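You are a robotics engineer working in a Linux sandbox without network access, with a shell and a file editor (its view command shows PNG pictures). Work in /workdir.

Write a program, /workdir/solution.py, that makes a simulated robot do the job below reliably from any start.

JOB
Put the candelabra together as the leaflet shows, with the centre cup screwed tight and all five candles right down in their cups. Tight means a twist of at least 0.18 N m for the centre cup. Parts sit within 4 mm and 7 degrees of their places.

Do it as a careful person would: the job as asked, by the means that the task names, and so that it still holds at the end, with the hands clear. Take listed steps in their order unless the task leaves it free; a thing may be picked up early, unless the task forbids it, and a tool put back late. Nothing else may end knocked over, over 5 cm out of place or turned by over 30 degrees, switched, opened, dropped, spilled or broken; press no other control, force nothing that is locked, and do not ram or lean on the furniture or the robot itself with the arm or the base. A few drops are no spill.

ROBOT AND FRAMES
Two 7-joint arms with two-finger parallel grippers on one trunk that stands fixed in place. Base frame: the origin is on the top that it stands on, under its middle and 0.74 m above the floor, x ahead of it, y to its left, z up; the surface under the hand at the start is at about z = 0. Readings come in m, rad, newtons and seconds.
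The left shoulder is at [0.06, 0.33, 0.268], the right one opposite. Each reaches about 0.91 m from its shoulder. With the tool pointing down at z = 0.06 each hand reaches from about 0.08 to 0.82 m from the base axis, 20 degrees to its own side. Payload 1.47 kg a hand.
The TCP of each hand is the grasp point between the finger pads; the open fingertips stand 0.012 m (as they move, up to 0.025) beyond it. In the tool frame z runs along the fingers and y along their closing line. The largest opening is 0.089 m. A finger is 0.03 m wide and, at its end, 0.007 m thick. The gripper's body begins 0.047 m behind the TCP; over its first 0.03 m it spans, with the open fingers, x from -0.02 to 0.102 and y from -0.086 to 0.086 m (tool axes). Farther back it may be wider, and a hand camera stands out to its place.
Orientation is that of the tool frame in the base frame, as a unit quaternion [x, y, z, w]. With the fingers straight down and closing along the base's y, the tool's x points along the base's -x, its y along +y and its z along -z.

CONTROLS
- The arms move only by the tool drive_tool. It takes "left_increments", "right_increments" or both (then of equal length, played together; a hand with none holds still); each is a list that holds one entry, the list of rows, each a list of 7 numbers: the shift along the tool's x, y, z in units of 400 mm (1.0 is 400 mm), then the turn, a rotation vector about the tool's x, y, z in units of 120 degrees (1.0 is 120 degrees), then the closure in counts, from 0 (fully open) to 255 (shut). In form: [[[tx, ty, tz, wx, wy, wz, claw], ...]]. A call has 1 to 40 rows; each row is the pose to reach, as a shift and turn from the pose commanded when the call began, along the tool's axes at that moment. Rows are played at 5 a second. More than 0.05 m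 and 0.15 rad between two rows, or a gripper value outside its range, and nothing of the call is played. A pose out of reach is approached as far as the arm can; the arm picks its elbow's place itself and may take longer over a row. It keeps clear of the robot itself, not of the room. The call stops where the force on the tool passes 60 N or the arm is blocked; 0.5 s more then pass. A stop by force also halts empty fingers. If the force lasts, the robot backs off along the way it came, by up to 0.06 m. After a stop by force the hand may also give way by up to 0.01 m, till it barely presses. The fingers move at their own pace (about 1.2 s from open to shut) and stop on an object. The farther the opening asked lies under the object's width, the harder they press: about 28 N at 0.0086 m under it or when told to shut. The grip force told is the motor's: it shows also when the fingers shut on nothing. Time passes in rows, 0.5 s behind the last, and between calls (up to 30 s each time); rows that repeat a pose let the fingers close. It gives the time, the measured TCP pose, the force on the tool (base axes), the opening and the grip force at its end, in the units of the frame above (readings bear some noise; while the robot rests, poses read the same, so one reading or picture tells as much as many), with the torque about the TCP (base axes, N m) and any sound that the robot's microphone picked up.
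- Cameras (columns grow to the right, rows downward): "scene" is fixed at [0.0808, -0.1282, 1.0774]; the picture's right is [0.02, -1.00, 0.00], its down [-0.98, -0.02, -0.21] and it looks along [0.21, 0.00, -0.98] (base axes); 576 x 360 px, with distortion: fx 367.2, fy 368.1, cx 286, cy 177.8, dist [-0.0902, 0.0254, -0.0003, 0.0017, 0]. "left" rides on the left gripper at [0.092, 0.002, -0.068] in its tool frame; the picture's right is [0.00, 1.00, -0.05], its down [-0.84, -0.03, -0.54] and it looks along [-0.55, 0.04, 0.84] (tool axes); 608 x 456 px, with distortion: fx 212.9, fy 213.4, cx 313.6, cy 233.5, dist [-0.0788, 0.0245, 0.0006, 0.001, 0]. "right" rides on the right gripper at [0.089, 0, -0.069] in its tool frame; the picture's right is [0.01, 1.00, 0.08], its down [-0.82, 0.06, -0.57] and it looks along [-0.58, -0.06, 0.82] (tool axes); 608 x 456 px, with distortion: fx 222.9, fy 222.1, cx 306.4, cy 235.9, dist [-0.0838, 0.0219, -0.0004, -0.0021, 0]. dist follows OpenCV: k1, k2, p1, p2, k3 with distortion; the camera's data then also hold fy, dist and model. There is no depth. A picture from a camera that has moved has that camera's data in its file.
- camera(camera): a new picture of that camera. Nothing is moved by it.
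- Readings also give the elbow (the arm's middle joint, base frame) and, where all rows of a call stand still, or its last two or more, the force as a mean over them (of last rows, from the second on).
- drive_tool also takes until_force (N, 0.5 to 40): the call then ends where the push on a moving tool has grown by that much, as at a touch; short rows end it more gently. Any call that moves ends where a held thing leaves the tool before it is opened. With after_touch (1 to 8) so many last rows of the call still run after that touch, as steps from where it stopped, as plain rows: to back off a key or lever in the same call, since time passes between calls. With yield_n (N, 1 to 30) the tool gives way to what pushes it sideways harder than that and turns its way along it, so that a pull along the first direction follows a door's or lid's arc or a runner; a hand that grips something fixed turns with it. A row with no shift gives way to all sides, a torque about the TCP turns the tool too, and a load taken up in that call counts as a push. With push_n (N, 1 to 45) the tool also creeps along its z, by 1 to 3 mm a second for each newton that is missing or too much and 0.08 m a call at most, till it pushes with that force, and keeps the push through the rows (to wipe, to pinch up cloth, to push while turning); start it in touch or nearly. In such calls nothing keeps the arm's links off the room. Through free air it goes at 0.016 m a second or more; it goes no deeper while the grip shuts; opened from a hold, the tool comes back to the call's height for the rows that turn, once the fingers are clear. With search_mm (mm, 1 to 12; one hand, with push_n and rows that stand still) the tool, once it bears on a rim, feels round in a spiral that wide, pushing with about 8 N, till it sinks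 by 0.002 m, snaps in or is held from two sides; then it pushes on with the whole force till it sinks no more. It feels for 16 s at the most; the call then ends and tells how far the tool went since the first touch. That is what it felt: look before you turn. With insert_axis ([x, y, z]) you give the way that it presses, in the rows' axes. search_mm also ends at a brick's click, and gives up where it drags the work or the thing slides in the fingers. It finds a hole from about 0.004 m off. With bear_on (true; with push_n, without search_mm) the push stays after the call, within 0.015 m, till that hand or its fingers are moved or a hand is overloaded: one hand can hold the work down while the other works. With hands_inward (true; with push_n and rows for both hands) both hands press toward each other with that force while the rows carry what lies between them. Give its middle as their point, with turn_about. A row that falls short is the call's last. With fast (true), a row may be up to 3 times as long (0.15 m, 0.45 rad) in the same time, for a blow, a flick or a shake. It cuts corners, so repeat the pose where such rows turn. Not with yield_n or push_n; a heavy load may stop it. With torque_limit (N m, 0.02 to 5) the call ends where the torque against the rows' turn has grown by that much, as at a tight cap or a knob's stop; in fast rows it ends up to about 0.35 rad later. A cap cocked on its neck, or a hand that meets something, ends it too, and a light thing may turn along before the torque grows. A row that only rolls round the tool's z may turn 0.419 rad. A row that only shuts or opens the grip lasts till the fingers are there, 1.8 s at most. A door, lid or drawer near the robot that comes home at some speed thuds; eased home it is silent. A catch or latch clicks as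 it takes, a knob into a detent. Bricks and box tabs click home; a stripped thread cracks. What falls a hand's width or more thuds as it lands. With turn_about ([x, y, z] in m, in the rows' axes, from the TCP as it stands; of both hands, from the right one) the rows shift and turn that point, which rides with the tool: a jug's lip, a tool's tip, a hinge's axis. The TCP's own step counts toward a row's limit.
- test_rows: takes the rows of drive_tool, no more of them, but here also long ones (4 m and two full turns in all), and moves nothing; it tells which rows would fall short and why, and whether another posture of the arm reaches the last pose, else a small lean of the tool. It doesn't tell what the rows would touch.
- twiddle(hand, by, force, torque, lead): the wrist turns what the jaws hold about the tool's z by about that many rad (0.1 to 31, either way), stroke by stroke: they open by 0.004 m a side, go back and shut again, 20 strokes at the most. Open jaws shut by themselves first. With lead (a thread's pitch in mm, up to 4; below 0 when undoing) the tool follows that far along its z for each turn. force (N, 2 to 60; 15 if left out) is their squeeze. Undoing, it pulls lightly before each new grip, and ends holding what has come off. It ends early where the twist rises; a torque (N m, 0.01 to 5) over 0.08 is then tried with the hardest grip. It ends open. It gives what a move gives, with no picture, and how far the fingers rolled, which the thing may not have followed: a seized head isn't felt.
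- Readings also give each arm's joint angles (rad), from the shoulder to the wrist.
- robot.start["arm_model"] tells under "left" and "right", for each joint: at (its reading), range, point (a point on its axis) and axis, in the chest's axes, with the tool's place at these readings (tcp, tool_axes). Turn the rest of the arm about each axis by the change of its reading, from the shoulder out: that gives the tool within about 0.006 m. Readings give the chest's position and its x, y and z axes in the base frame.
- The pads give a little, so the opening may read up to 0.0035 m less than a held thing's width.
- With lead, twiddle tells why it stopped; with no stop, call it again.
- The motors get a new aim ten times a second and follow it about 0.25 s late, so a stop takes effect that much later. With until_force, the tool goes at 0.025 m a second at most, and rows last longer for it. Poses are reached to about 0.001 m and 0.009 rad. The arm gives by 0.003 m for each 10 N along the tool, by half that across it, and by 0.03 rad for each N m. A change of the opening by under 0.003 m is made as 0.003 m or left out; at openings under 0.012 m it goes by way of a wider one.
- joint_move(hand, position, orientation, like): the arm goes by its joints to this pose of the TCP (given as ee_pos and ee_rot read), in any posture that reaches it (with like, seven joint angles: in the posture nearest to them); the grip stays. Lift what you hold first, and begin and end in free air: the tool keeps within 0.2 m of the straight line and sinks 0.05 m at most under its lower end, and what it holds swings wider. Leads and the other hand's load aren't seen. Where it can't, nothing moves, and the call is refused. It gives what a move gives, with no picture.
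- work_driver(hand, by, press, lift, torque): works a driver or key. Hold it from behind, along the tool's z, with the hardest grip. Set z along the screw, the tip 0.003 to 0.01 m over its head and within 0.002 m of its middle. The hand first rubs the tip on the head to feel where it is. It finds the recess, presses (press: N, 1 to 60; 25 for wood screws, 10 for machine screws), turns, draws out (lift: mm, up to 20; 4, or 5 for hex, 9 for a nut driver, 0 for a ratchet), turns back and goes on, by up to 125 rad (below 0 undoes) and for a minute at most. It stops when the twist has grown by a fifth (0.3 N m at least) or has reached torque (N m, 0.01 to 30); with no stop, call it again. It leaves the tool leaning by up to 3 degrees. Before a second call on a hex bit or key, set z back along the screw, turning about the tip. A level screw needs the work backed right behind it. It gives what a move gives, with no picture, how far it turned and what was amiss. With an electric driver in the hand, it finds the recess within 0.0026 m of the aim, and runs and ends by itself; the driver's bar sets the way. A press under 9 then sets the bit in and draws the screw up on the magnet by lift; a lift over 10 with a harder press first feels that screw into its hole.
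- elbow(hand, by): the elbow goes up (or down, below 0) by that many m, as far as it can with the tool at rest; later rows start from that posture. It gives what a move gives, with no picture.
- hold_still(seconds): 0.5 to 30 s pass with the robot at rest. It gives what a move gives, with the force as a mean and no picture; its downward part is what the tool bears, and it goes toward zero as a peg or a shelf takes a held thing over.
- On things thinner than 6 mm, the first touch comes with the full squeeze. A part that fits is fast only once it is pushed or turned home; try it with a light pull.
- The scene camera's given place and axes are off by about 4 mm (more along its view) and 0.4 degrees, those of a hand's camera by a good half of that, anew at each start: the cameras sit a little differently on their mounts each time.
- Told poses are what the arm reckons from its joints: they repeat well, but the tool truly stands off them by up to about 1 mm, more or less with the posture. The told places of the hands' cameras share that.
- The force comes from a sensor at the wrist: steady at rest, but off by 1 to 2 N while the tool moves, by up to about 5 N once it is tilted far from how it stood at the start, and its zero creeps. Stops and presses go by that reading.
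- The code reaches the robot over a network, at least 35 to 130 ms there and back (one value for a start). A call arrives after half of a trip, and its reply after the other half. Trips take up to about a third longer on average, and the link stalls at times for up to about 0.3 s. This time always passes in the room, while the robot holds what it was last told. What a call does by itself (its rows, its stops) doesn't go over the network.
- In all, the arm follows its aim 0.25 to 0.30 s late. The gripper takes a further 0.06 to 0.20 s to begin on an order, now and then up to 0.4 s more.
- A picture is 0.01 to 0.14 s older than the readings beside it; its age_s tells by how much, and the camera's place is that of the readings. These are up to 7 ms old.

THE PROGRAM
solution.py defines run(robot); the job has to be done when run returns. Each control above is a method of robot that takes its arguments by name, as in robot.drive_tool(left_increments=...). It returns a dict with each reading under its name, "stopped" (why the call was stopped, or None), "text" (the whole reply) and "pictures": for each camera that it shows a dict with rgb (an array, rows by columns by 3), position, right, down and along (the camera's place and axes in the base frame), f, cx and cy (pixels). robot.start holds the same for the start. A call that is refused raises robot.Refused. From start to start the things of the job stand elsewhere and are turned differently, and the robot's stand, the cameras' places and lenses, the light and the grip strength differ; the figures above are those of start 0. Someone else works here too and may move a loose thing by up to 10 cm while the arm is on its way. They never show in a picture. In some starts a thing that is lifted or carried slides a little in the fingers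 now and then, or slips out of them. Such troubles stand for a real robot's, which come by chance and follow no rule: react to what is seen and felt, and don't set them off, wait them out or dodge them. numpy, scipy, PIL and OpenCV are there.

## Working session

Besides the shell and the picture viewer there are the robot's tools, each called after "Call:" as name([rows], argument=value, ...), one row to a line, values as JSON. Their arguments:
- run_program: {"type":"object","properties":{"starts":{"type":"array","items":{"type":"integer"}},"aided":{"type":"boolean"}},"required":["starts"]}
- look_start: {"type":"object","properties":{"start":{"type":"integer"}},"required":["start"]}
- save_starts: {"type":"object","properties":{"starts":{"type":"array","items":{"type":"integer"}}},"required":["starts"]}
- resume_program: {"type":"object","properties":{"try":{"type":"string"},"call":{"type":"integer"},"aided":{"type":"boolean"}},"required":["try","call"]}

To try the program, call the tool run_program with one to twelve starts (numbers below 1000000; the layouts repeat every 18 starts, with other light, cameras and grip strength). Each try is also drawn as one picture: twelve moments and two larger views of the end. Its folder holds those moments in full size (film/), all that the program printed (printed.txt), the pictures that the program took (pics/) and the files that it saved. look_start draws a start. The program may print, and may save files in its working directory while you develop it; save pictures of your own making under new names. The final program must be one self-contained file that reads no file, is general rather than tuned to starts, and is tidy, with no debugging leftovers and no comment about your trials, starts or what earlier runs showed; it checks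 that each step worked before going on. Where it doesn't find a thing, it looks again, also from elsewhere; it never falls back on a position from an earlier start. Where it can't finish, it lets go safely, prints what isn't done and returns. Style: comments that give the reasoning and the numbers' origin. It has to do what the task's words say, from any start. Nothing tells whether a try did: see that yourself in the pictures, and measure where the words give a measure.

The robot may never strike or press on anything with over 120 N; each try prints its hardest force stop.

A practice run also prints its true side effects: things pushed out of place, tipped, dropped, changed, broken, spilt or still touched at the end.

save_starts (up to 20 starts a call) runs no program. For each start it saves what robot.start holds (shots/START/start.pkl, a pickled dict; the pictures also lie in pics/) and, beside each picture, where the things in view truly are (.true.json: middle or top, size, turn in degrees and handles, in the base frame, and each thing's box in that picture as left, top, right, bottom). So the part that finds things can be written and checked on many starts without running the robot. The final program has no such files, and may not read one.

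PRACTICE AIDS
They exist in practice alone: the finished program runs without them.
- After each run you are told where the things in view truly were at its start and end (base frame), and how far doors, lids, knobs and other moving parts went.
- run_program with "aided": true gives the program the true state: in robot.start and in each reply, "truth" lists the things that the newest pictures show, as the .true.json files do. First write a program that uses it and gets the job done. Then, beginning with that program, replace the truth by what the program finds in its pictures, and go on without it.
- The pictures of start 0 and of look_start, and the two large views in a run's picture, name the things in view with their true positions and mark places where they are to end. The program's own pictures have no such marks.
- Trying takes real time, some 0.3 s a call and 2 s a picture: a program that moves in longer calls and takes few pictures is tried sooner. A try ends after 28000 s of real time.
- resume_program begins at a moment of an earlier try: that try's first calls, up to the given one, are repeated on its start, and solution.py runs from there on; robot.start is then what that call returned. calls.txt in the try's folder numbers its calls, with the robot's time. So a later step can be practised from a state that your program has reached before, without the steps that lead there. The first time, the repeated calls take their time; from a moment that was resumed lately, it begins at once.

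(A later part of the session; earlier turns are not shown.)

View /workdir/view/a.png

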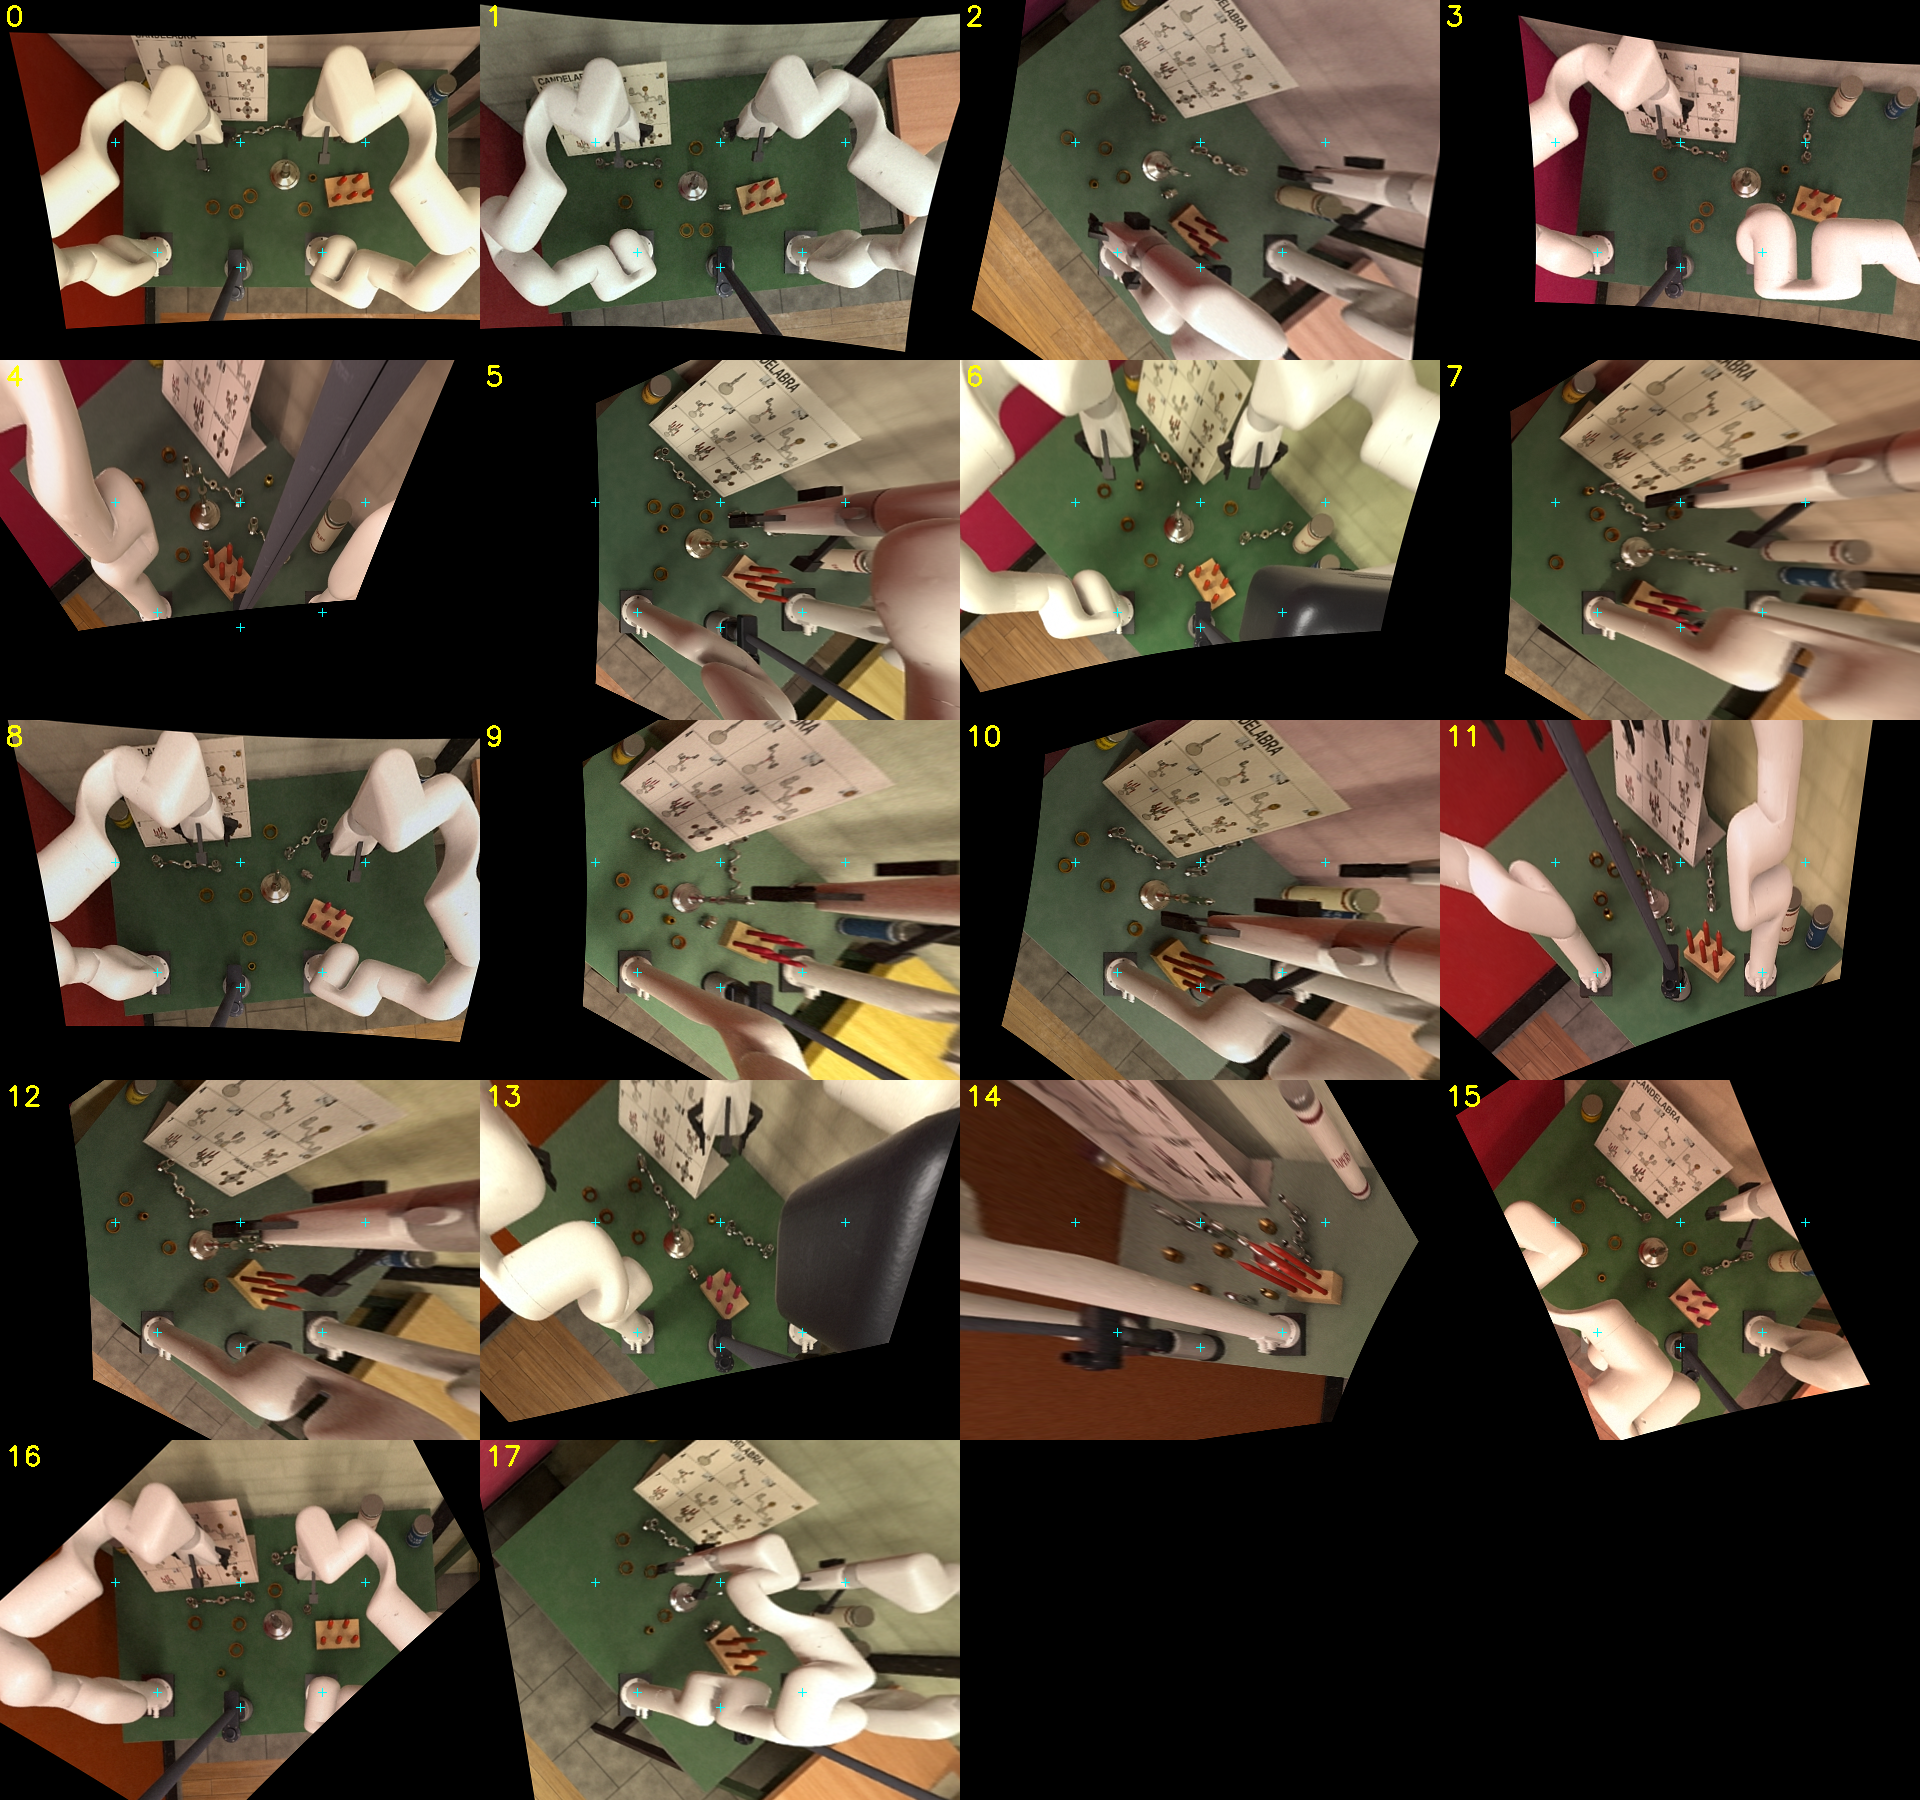

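View /workdir/view/b.png

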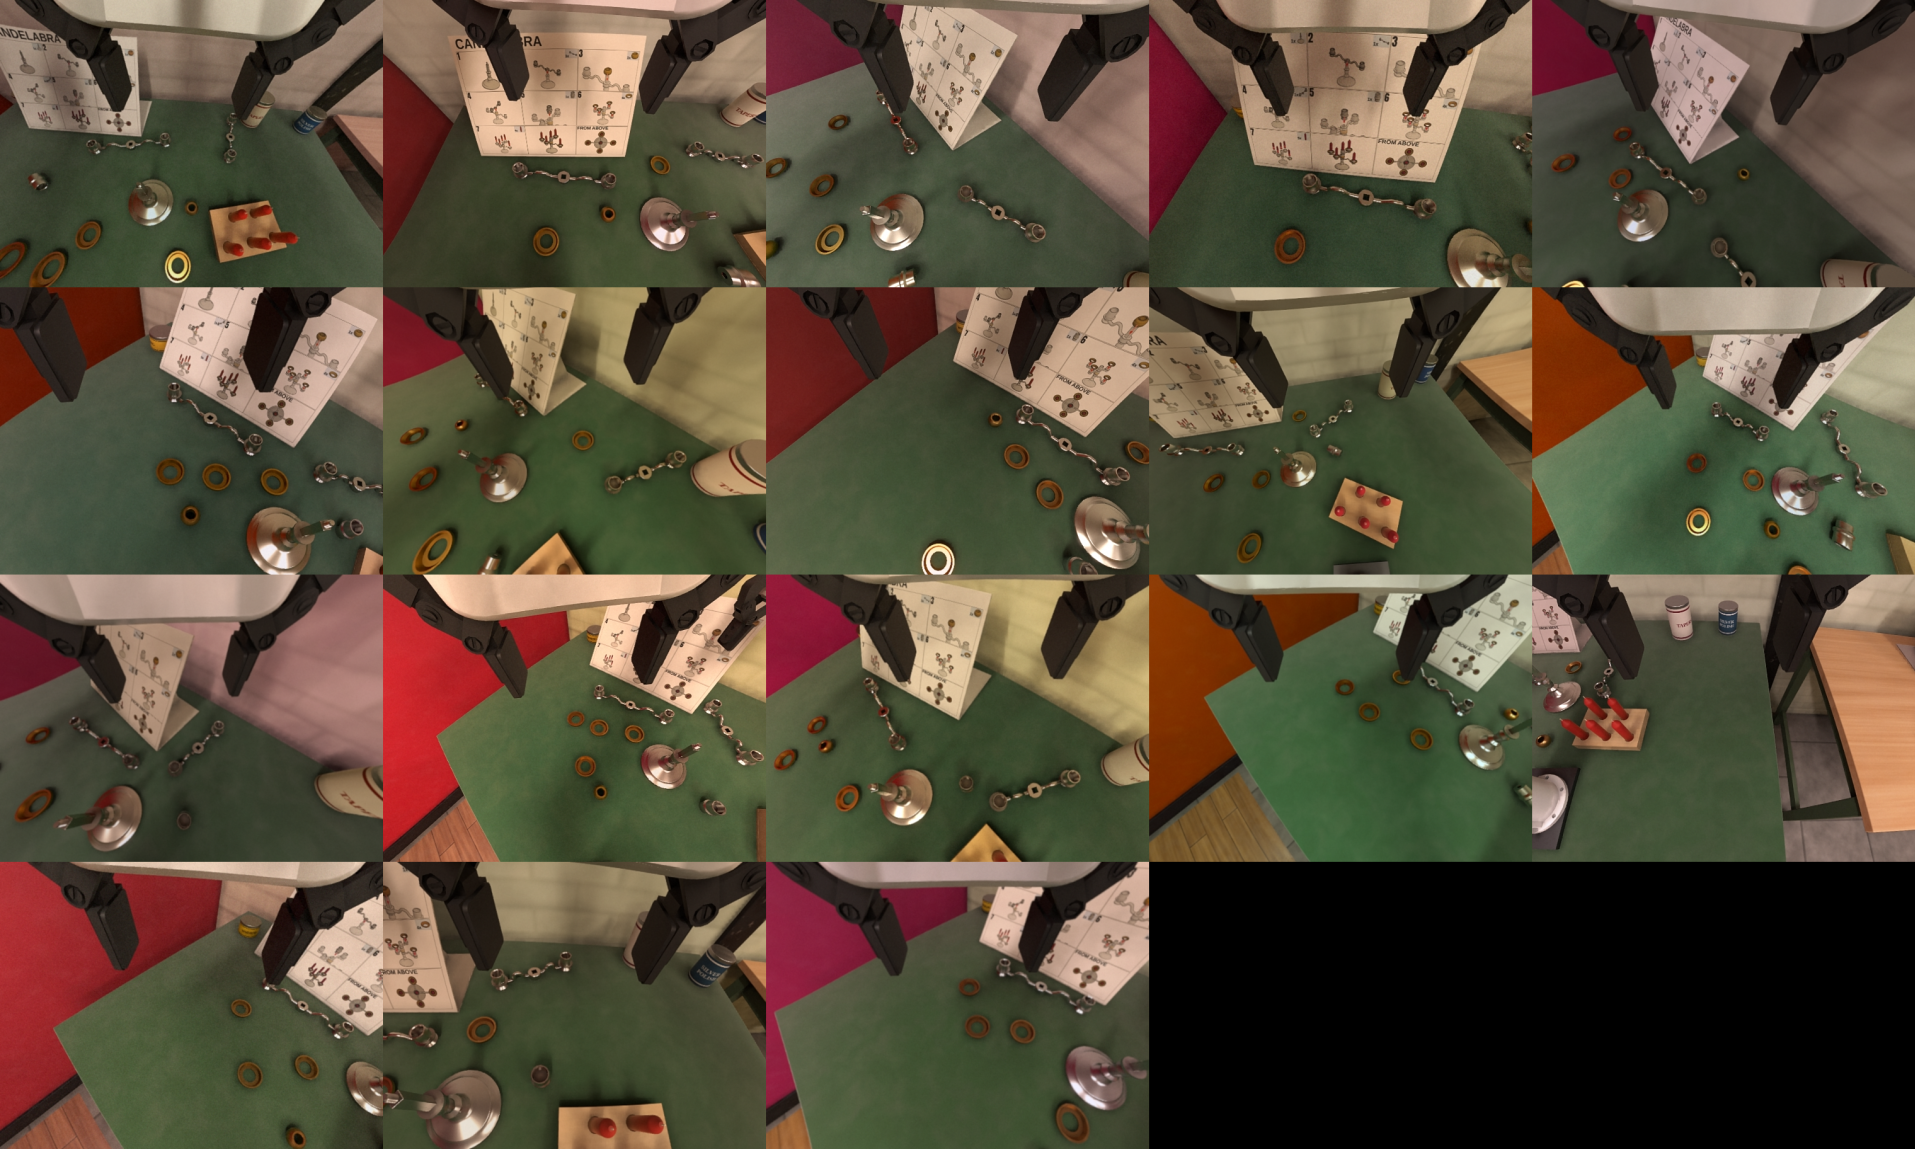

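```bash
cd /workdir; ls; ls dev runs view | head -100; cat dev/base0.py; cat dev/util.py
```

```text
dev
pics
runs
shots
solution.py
start0
view
dev:
base0.py
cal1.py
cal2.py
fix5.npy
pr.sh
util.py

runs:
002_start1
003_start0
004_start5
005_start5
006_start5
007_start5

view:
a.png
b.png
c.png
d.png
leaf.png
scenes0.png
scenes1.png
import pickle, time
import numpy as np, cv2
from scipy.spatial.transform import Rotation as Rot
np.set_printoptions(suppress=True, precision=4, linewidth=200)
Rz = lambda a: Rot.from_euler('z', a).as_matrix()
Ry = lambda a: Rot.from_euler('y', a).as_matrix()
Rx = lambda a: Rot.from_euler('x', a).as_matrix()
rad = np.radians
def down(yaw, tilt=0):
    return Rz(yaw) @ Ry(-tilt) @ np.diag([-1., 1., -1.])

class Kin:
    def __init__(s, start, h):
        m = start['arm_model'][h]; C = np.array(start['chest axes']); c = np.array(start['chest position'])
        s.at = np.array(m['at']); s.lim = np.array(m['range']); s.pt = np.array(m['point']) + c; s.ax = np.array(m['axis'])
        s.ax /= np.linalg.norm(s.ax, axis=1)[:, None]
        s.tcp = np.array(m['tcp']) + c; s.R = np.array(m['tool_axes']).T; s.sg = 1 if h == 'right' else -1
    def fk(s, q):
        R = np.eye(3); t = np.zeros(3); P = []; A = []
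        for i, Q in enumerate(Rot.from_rotvec(s.ax * (q - s.at)[:, None]).as_matrix()):
            P.append(R @ s.pt[i] + t); A.append(R @ s.ax[i])
            t = t + R @ (s.pt[i] - Q @ s.pt[i]); R = R @ Q
        return R @ s.tcp + t, R @ s.R, np.array(P), np.array(A)
    def ik(s, p, R, q=None):
        if q is None:
            w = p - R[:, 2] * 0.25
            phi = np.arctan2(*(w - s.pt[0])[1::-1]); yaw = np.arctan2(-R[0, 1], R[1, 1])
            q = np.array([s.sg * phi, 0, 0, 1.2, 0, 1.2, ((s.sg * (phi - yaw)) % (2 * np.pi)) - np.pi])
        q = np.array(q, float)
        for it in range(200):
            x, X, P, A = s.fk(q)
            e = np.r_[p - x, 0.3 * Rot.from_matrix(R @ X.T).as_rotvec()]
            if np.linalg.norm(e) < 1e-5: break
            J = np.vstack([np.cross(A, x - P).T, 0.3 * A.T]); J[:, 2] = 0
            d = J.T @ np.linalg.solve(J @ J.T + 1e-4 * np.eye(6), e)
            q += d * min(1, 0.3 / np.abs(d).max())
        return q

class Rig:
    def __init__(s, robot):
        s.robot = robot; s.r = robot.start; s.claw = {'left': 0, 'right': 0}; s.n = 0
        st = robot.start if 'arm_model' in robot.start else None
        if st: s.kin = {h: Kin(st, h) for h in s.claw}
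        s.truth = robot.start.get('truth')
    def pose(s, h):
        return np.array(s.r[h + '_ee_pos']), Rot.from_quat(s.r[h + '_ee_rot']).as_matrix()
    def show(s, h, tag='', p=None, R=None):
        p1, R1 = s.pose(h)
        e = '' if p is None else f"err {((p1 - p) * 1000).round(1)} {np.degrees(Rot.from_matrix(R1 @ R.T).as_rotvec()).round(1)}"
        extra = {k: v for k, v in s.r.items() if not k.startswith(('left', 'right', 'chest')) and k not in ('text', 'pictures', 'truth', 'time', 'stopped')}
        print(tag, h[0], p1, e, 'F', s.r[h + '_ft_force'], 'M', s.r[h+'_moment'], 'op', s.r[h+'_opening'], s.r[h+'_finger_force'], 'q', np.round(s.r[h + '_joint angles'], 2), 't', s.r['time'], s.r['stopped'] or '', extra or '')
    def path(s, h, poses, hold=0, tag='mv', **kw):
        while poses:
            part, poses = poses[:40 - hold], poses[40 - hold:]
            p0, R0 = s.pose(h); rows = []; last = np.zeros(3)
            for p, R in part:
                w = Rot.from_matrix(R0.T @ R).as_rotvec()
                rows.append([float(x) for x in [*(R0.T @ (p - p0) / 0.4), *(w / rad(120)), s.claw[h]]])
            s.r = s.robot.drive_tool(**{h + '_increments': [rows + [rows[-1]] * hold]}, **kw)
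            s.show(h, tag, p, R)
        return s.r
    def move(s, h, p=None, R=None, claw=None, step=0.04, astep=0.14, **kw):
        p0, R0 = s.pose(h)
        p = p0 if p is None else np.array(p, float); R = R0 if R is None else R
        if claw is not None: s.claw[h] = claw
        w = Rot.from_matrix(R0.T @ R).as_rotvec()
        n = int(max(1, np.ceil(np.linalg.norm(p - p0) / step), np.ceil(np.linalg.norm(w) / astep)))
        return s.path(h, [(p0 + (p - p0) * k / n, R0 @ Rot.from_rotvec(w * k / n).as_matrix()) for k in range(1, n + 1)], **kw)
    def go(s, h, p, R, **kw):
        """straight line, yaw the way round that joint 7 allows"""
        p0, R0 = s.pose(h); p = np.array(p, float)
        sg = 1 if h == 'right' else -1; sh = np.array([0.06, -0.33 * sg])
        def split(R):
            z = R[:, 2]; a = np.cross([0, 0, -1], z); n = np.linalg.norm(a)
            sw = a / max(n, 1e-9) * np.arctan2(n, -z[2])
            D = Rot.from_rotvec(-sw).as_matrix() @ R
            return sw, np.arctan2(-D[0, 1], D[1, 1])
        s0, y0 = split(R0); s1, y1 = split(R)
        ph = lambda p, R: np.arctan2(*((p - 0.25 * R[:, 2])[:2] - sh)[::-1])
        j0 = sg * (ph(p0, R0) - y0) - np.pi; j0 += 2 * np.pi * np.round((s.r[h + '_joint angles'][6] - j0) / (2 * np.pi))
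        j1 = (sg * (ph(p, R) - y1)) % (2 * np.pi) - np.pi
        dy = ph(p, R) - ph(p0, R0) - sg * (j1 - j0)
        n = int(max(1, np.ceil(np.linalg.norm(p - p0) / 0.04), np.ceil((abs(dy) + np.linalg.norm(s1 - s0)) / 0.14)))
        return s.path(h, [(p0 + (p - p0) * k / n, Rot.from_rotvec(s0 + (s1 - s0) * k / n).as_matrix() @ down(y0 + dy * k / n)) for k in range(1, n + 1)], tag='go', **kw)
    def jm(s, h, p, R):
        q = s.kin[h].ik(np.array(p), R)
        s.r = s.robot.joint_move(hand=h, position=[float(x) for x in p], orientation=Rot.from_matrix(R).as_quat().tolist(), like=q.tolist())
        print('like', q.round(2)); s.show(h, 'jm', np.array(p), R)
    def snap(s, cam, tag):
        r = s.robot.camera(camera=cam)
        s.n += 1; s.truth = r.get('truth')
        pickle.dump({'cam': cam, 'reply': r, 'state': {k: v for k, v in s.r.items() if k != 'pictures'}}, open(f'snap_{s.n:03d}_{tag}.pkl', 'wb'))
        return r
    def tr(s, name):
        return [t for t in s.truth if name in t['name']]
import pickle,glob,cv2,numpy as np,json,sys
def load(f):
    d=pickle.load(open(f,'rb')); return d['reply']['pictures'][d['cam']], d
def sheet(ims,cols,out,scale=1):
    h=max(i.shape[0] for i in ims); w=max(i.shape[1] for i in ims)
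    ims=[cv2.copyMakeBorder(i,0,h-i.shape[0],0,w-i.shape[1],cv2.BORDER_CONSTANT) for i in ims]
    while len(ims)%cols: ims.append(np.zeros_like(ims[0]))
    m=np.vstack([np.hstack(ims[i:i+cols]) for i in range(0,len(ims),cols)])
    if scale!=1: m=cv2.resize(m,None,fx=scale,fy=scale,interpolation=cv2.INTER_CUBIC if scale>1 else cv2.INTER_AREA)
    cv2.imwrite(out,m[:,:,::-1] if m.ndim==3 else m)
def project(p,X):
    R=np.array([p['right'],p['down'],p['along']]); c=(np.asarray(X)-p['position'])@R.T
    x=c[...,0]/c[...,2]; y=c[...,1]/c[...,2]; k1,k2,p1,p2,k3=p['dist']; r2=x*x+y*y
    g=1+k1*r2+k2*r2*r2+k3*r2**3
    return np.stack([p['f']*(x*g+2*p1*x*y+p2*(r2+2*x*x))+p['cx'],p['fy']*(y*g+p1*(r2+2*y*y)+2*p2*x*y)+p['cy']],-1)
def ortho(p,o,u,v,w,h,res):
    a,b=np.meshgrid((np.arange(w)-w/2+.5)*res,(np.arange(h)-h/2+.5)*res)
    X=np.asarray(o)+a[...,None]*np.asarray(u)+b[...,None]*np.asarray(v)
    uv=project(p,X).astype(np.float32)
    return cv2.remap(np.asarray(p['rgb']),uv[...,0],uv[...,1],cv2.INTER_CUBIC)
def grid(im,res,o=(0,0),step=0.01):
    im=im.copy(); h,w=im.shape[:2]
    for k in range(-30,31):
        x=int(round(w/2+k*step/res)); y=int(round(h/2+k*step/res))
        cv2.line(im,(x,0),(x,8),(255,255,0),1); cv2.line(im,(0,y),(8,y),(255,255,0),1)
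        cv2.putText(im,str(int(round((o[1]-k*step)*1000))),(10,y+4),0,0.4,(255,255,0))
        cv2.putText(im,str(int(round((o[0]+k*step)*1000))),(x-6,22),0,0.4,(255,255,0))
        for j in range(-30,31): cv2.circle(im,(x,int(round(h/2+j*step/res))),1,(0,255,255),-1)
    return im
```

```bash
cd /workdir; cat dev/cal2.py; cat dev/pr.sh; cat shots/0/pics/000_scene.true.json | head -80; ls shots/0/pics
```

```text
import sys; sys.path.insert(0,'dev')
from util import *
from scipy.spatial.transform import Rotation as Rot
from scipy.optimize import least_squares
np.set_printoptions(suppress=True,precision=4,linewidth=200)
def fix(p,d):
    R=np.array([p['right'],p['down'],p['along']]); q=dict(p)
    q['position']=p['position']+R.T@d[:3]; R2=Rot.from_rotvec(d[3:6]).as_matrix().T@R
    q['right'],q['down'],q['along']=R2; return q
def edges(p,uv,n,w):
    s=np.arange(-w-1,w+1.01,0.5)
    im=cv2.GaussianBlur(p['rgb'].astype(np.float32),(0,0),0.7)
    P=(uv[:,None]+s[None,:,None]*n[:,None]).astype(np.float32)
    v=cv2.remap(im,P[...,0],P[...,1],cv2.INTER_CUBIC)
    g=np.linalg.norm(v[:,2:]-v[:,:-2],axis=2); s=s[1:-1]
    k=np.argmax(g[:,1:-1],1)+1; i=np.arange(len(k))
    a,b,c=g[i,k-1],g[i,k],g[i,k+1]
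    ok=(b>=a)&(b>=c)&(b>8)
    return uv+n*(s[k]+0.25*(a-c)/(a-2*b+c-1e-9))[:,None],ok
if __name__=='__main__':
    fs=sorted(glob.glob('runs/004_start5/snap*pkl'))
    ps=[load(f)[0] for f in fs[:11]]
    a=np.linspace(0,2*np.pi,72,endpoint=False); C=np.c_[np.cos(a),np.sin(a),0*a]
    x=np.r_[np.zeros(6),0.474,0.256, 0.028,0.0045,0.025,0.005,0.022,-0.002,0.0148,-0.004]
    def pts(x,p): return project(fix(p,x),np.vstack([C*x[8+2*k]+[x[6],x[7],x[9+2*k]] for k in range(4)]))
    for w in (4,3,2,2,1.5,1.5):
        obs=[]
        for p in ps:
            uv=pts(x,p); u=uv.reshape(4,72,2); t=(np.roll(u,-1,1)-np.roll(u,1,1)).reshape(-1,2); n=t[:,::-1]*[1,-1]; n/=np.linalg.norm(n,axis=1)[:,None]
            e,ok=edges(p,uv,n,w)
            if w>2: ok[72:216]=False
            obs.append((e,n,ok))
        f=lambda x:np.r_[np.concatenate([(((pts(x,p)-e)*n).sum(1))[ok] for p,(e,n,ok) in zip(ps,obs)]),x[:3]/0.002*3,x[3:6]/0.004*3]
        x=least_squares(f,x,loss='cauchy',f_scale=0.5,x_scale=0.001).x
        print(x*1000,np.median(np.abs(f(x))))
    for p,(e,n,ok) in zip(ps,obs):
        print(np.linalg.lstsq(n[ok],(((pts(x,p)-e)*n).sum(1))[ok],rcond=None)[0].round(2))
    np.save('dev/fix5.npy',x[:6])
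    P=[fix(load(f)[0],x) for f in fs]
    r=0.0001
    u=np.array([np.cos(np.radians(44)),np.sin(np.radians(44)),0]); z0=-0.006
    c=np.array([0.599,0.157,z0+0.02])
    ims=[grid(ortho(P[10],[x[6],x[7],z0+0.01],[-1,0,0],[0,0,-1],900,500,r),r,(0,0.01),0.005),
      grid(ortho(P[11],[0.385,0.225,z0+0.01],[-1,0,0],[0,0,-1],900,500,r),r,(0,0.01),0.005),
      grid(ortho(P[13],c+u*0.1,-u,[0,0,-1],900,700,r),r,(-0.1,0.02),0.005),
      grid(ortho(P[15],c-0.0057*u+u*0.02,-u,[0,0,-1],900,700,r),r,(-0.02,0.02),0.005)]
    sheet(ims,2,'view/a.png')
    r=0.00014
    sheet([grid(ortho(P[20],[0.325,0.072,z0+0.07],[-1,0,0],[0,0,-1],1000,1400,r),r,(0,0.07),0.005),grid(ortho(P[21],[0.325,0.072,z0+0.125],[-1,0,0],[0,0,-1],700,1400,r/2),r/2,(0,0.125),0.005)],2,'view/b.png')
#!/bin/bash
grep -v -E '^(left|right|chest|time)[_ :]' $1/printed.txt | sed -E "s/ q \[[^]]*\]//; s/\{'stopped.*//; s/; the commanded.*//; s/the force on the tool changed by as much as was asked/TOUCH/" | cut -c1-${2:-260}
{"time_s": 0.0, "things": [{"name": "long branch", "centre": [0.542, -0.089, 0.021], "size": [0.268, 0.038, 0.042], "yaw": -79.0, "tilt": 0, "foot_top_z": [0.0, 0.042], "box": [235, 90, 314, 115]}, {"name": "spacer bead", "centre": [0.355, -0.292, 0.011], "size": [0.037, 0.037, 0.022], "yaw": 14.0, "tilt": 0, "foot_top_z": [0.0, 0.022], "box": [336, 157, 348, 169]}, {"name": "short branch", "centre": [0.596, -0.434, 0.021], "size": [0.208, 0.038, 0.042], "yaw": 168.0, "tilt": 0, "foot_top_z": [0.0, 0.042], "box": [375, 112, 384, 120]}, {"name": "drip pan", "centre": [0.24, 0.102, 0.005], "size": [0.056, 0.056, 0.011], "yaw": -178.0, "tilt": 0, "foot_top_z": [0.0, 0.011], "box": [198, 189, 218, 208]}, {"name": "drip pan", "centre": [0.284, -0.046, 0.005], "size": [0.056, 0.056, 0.011], "yaw": 91.0,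 "tilt": 0, "foot_top_z": [0.0, 0.011], "box": [249, 175, 268, 194]}, {"name": "drip pan", "centre": [0.232, -0.263, 0.005], "size": [0.056, 0.056, 0.011], "yaw": 28.0, "tilt": 0, "foot_top_z": [0.0, 0.011], "box": [322, 194, 341, 213]}, {"name": "drip pan", "centre": [0.223, 0.01, 0.005], "size": [0.056, 0.056, 0.011], "yaw": 157.0, "tilt": 0, "foot_top_z": [0.0, 0.011], "box": [229, 195, 248, 215]}, {"name": "red candle", "centre": [0.269, -0.376, 0.054], "size": [0.021, 0.021, 0.1], "yaw": -132.0, "tilt": 0, "foot_top_z": [0.004, 0.104], "box": [367, 183, 380, 195]}, {"name": "red candle", "centre": [0.278, -0.436, 0.054], "size": [0.021, 0.021, 0.1], "yaw": -47.0, "tilt": 0, "foot_top_z": [0.004, 0.104], "box": [387, 180, 402, 193]}, {"name": "red candle", "centre": [0.287, -0.495, 0.054], "size": [0.021, 0.021, 0.1], "yaw": -4.0, "tilt": 0, "foot_top_z": [0.004, 0.104], "box": [407, 178, 422, 190]}, {"name": "red candle", "centre": [0.333, -0.397, 0.054], "size": [0.021, 0.021, 0.1], "yaw": -71.0, "tilt": 0, "foot_top_z": [0.004, 0.104], "box": [373, 161, 387, 174]}, {"name": "red candle", "centre": [0.342, -0.456, 0.054], "size": [0.021, 0.021, 0.1], "yaw": -164.0, "tilt": 0, "foot_top_z": [0.004, 0.104], "box": [393, 159, 408, 172]}, {"name": "centre cup", "centre": [0.399, 0.139, 0.016], "size": [0.034, 0.034, 0.046], "yaw": -124.0, "tilt": 90, "foot_top_z": [-0.001, 0.034], "box": [195, 145, 208, 153]}, {"name": "candelabra foot", "centre": [0.37, -0.183, 0.08], "size": [0.12, 0.12, 0.161], "yaw": -91.0, "tilt": 0, "foot_top_z": [0.0, 0.161], "box": [285, 139, 325, 178]}, {"name": "leaflet", "centre": [0.684, 0.095, 0.132], "size": [0.42, 0.193, 0.265], "yaw": -91.0, "tilt": 0, "foot_top_z": [0.0, 0.265], "box": [124, -11, 286, 94]}, {"name": "candle holder block",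 "centre": [0.307, -0.431, 0.012], "size": [0.17, 0.11, 0.024], "yaw": -81.0, "tilt": 0, "foot_top_z": [0.0, 0.024], "box": [357, 157, 420, 201]}]}000_left.json
000_left.png
000_left.true.json
000_right.json
000_right.png
000_right.true.json
000_scene.json
000_scene.png
000_scene.true.json
```

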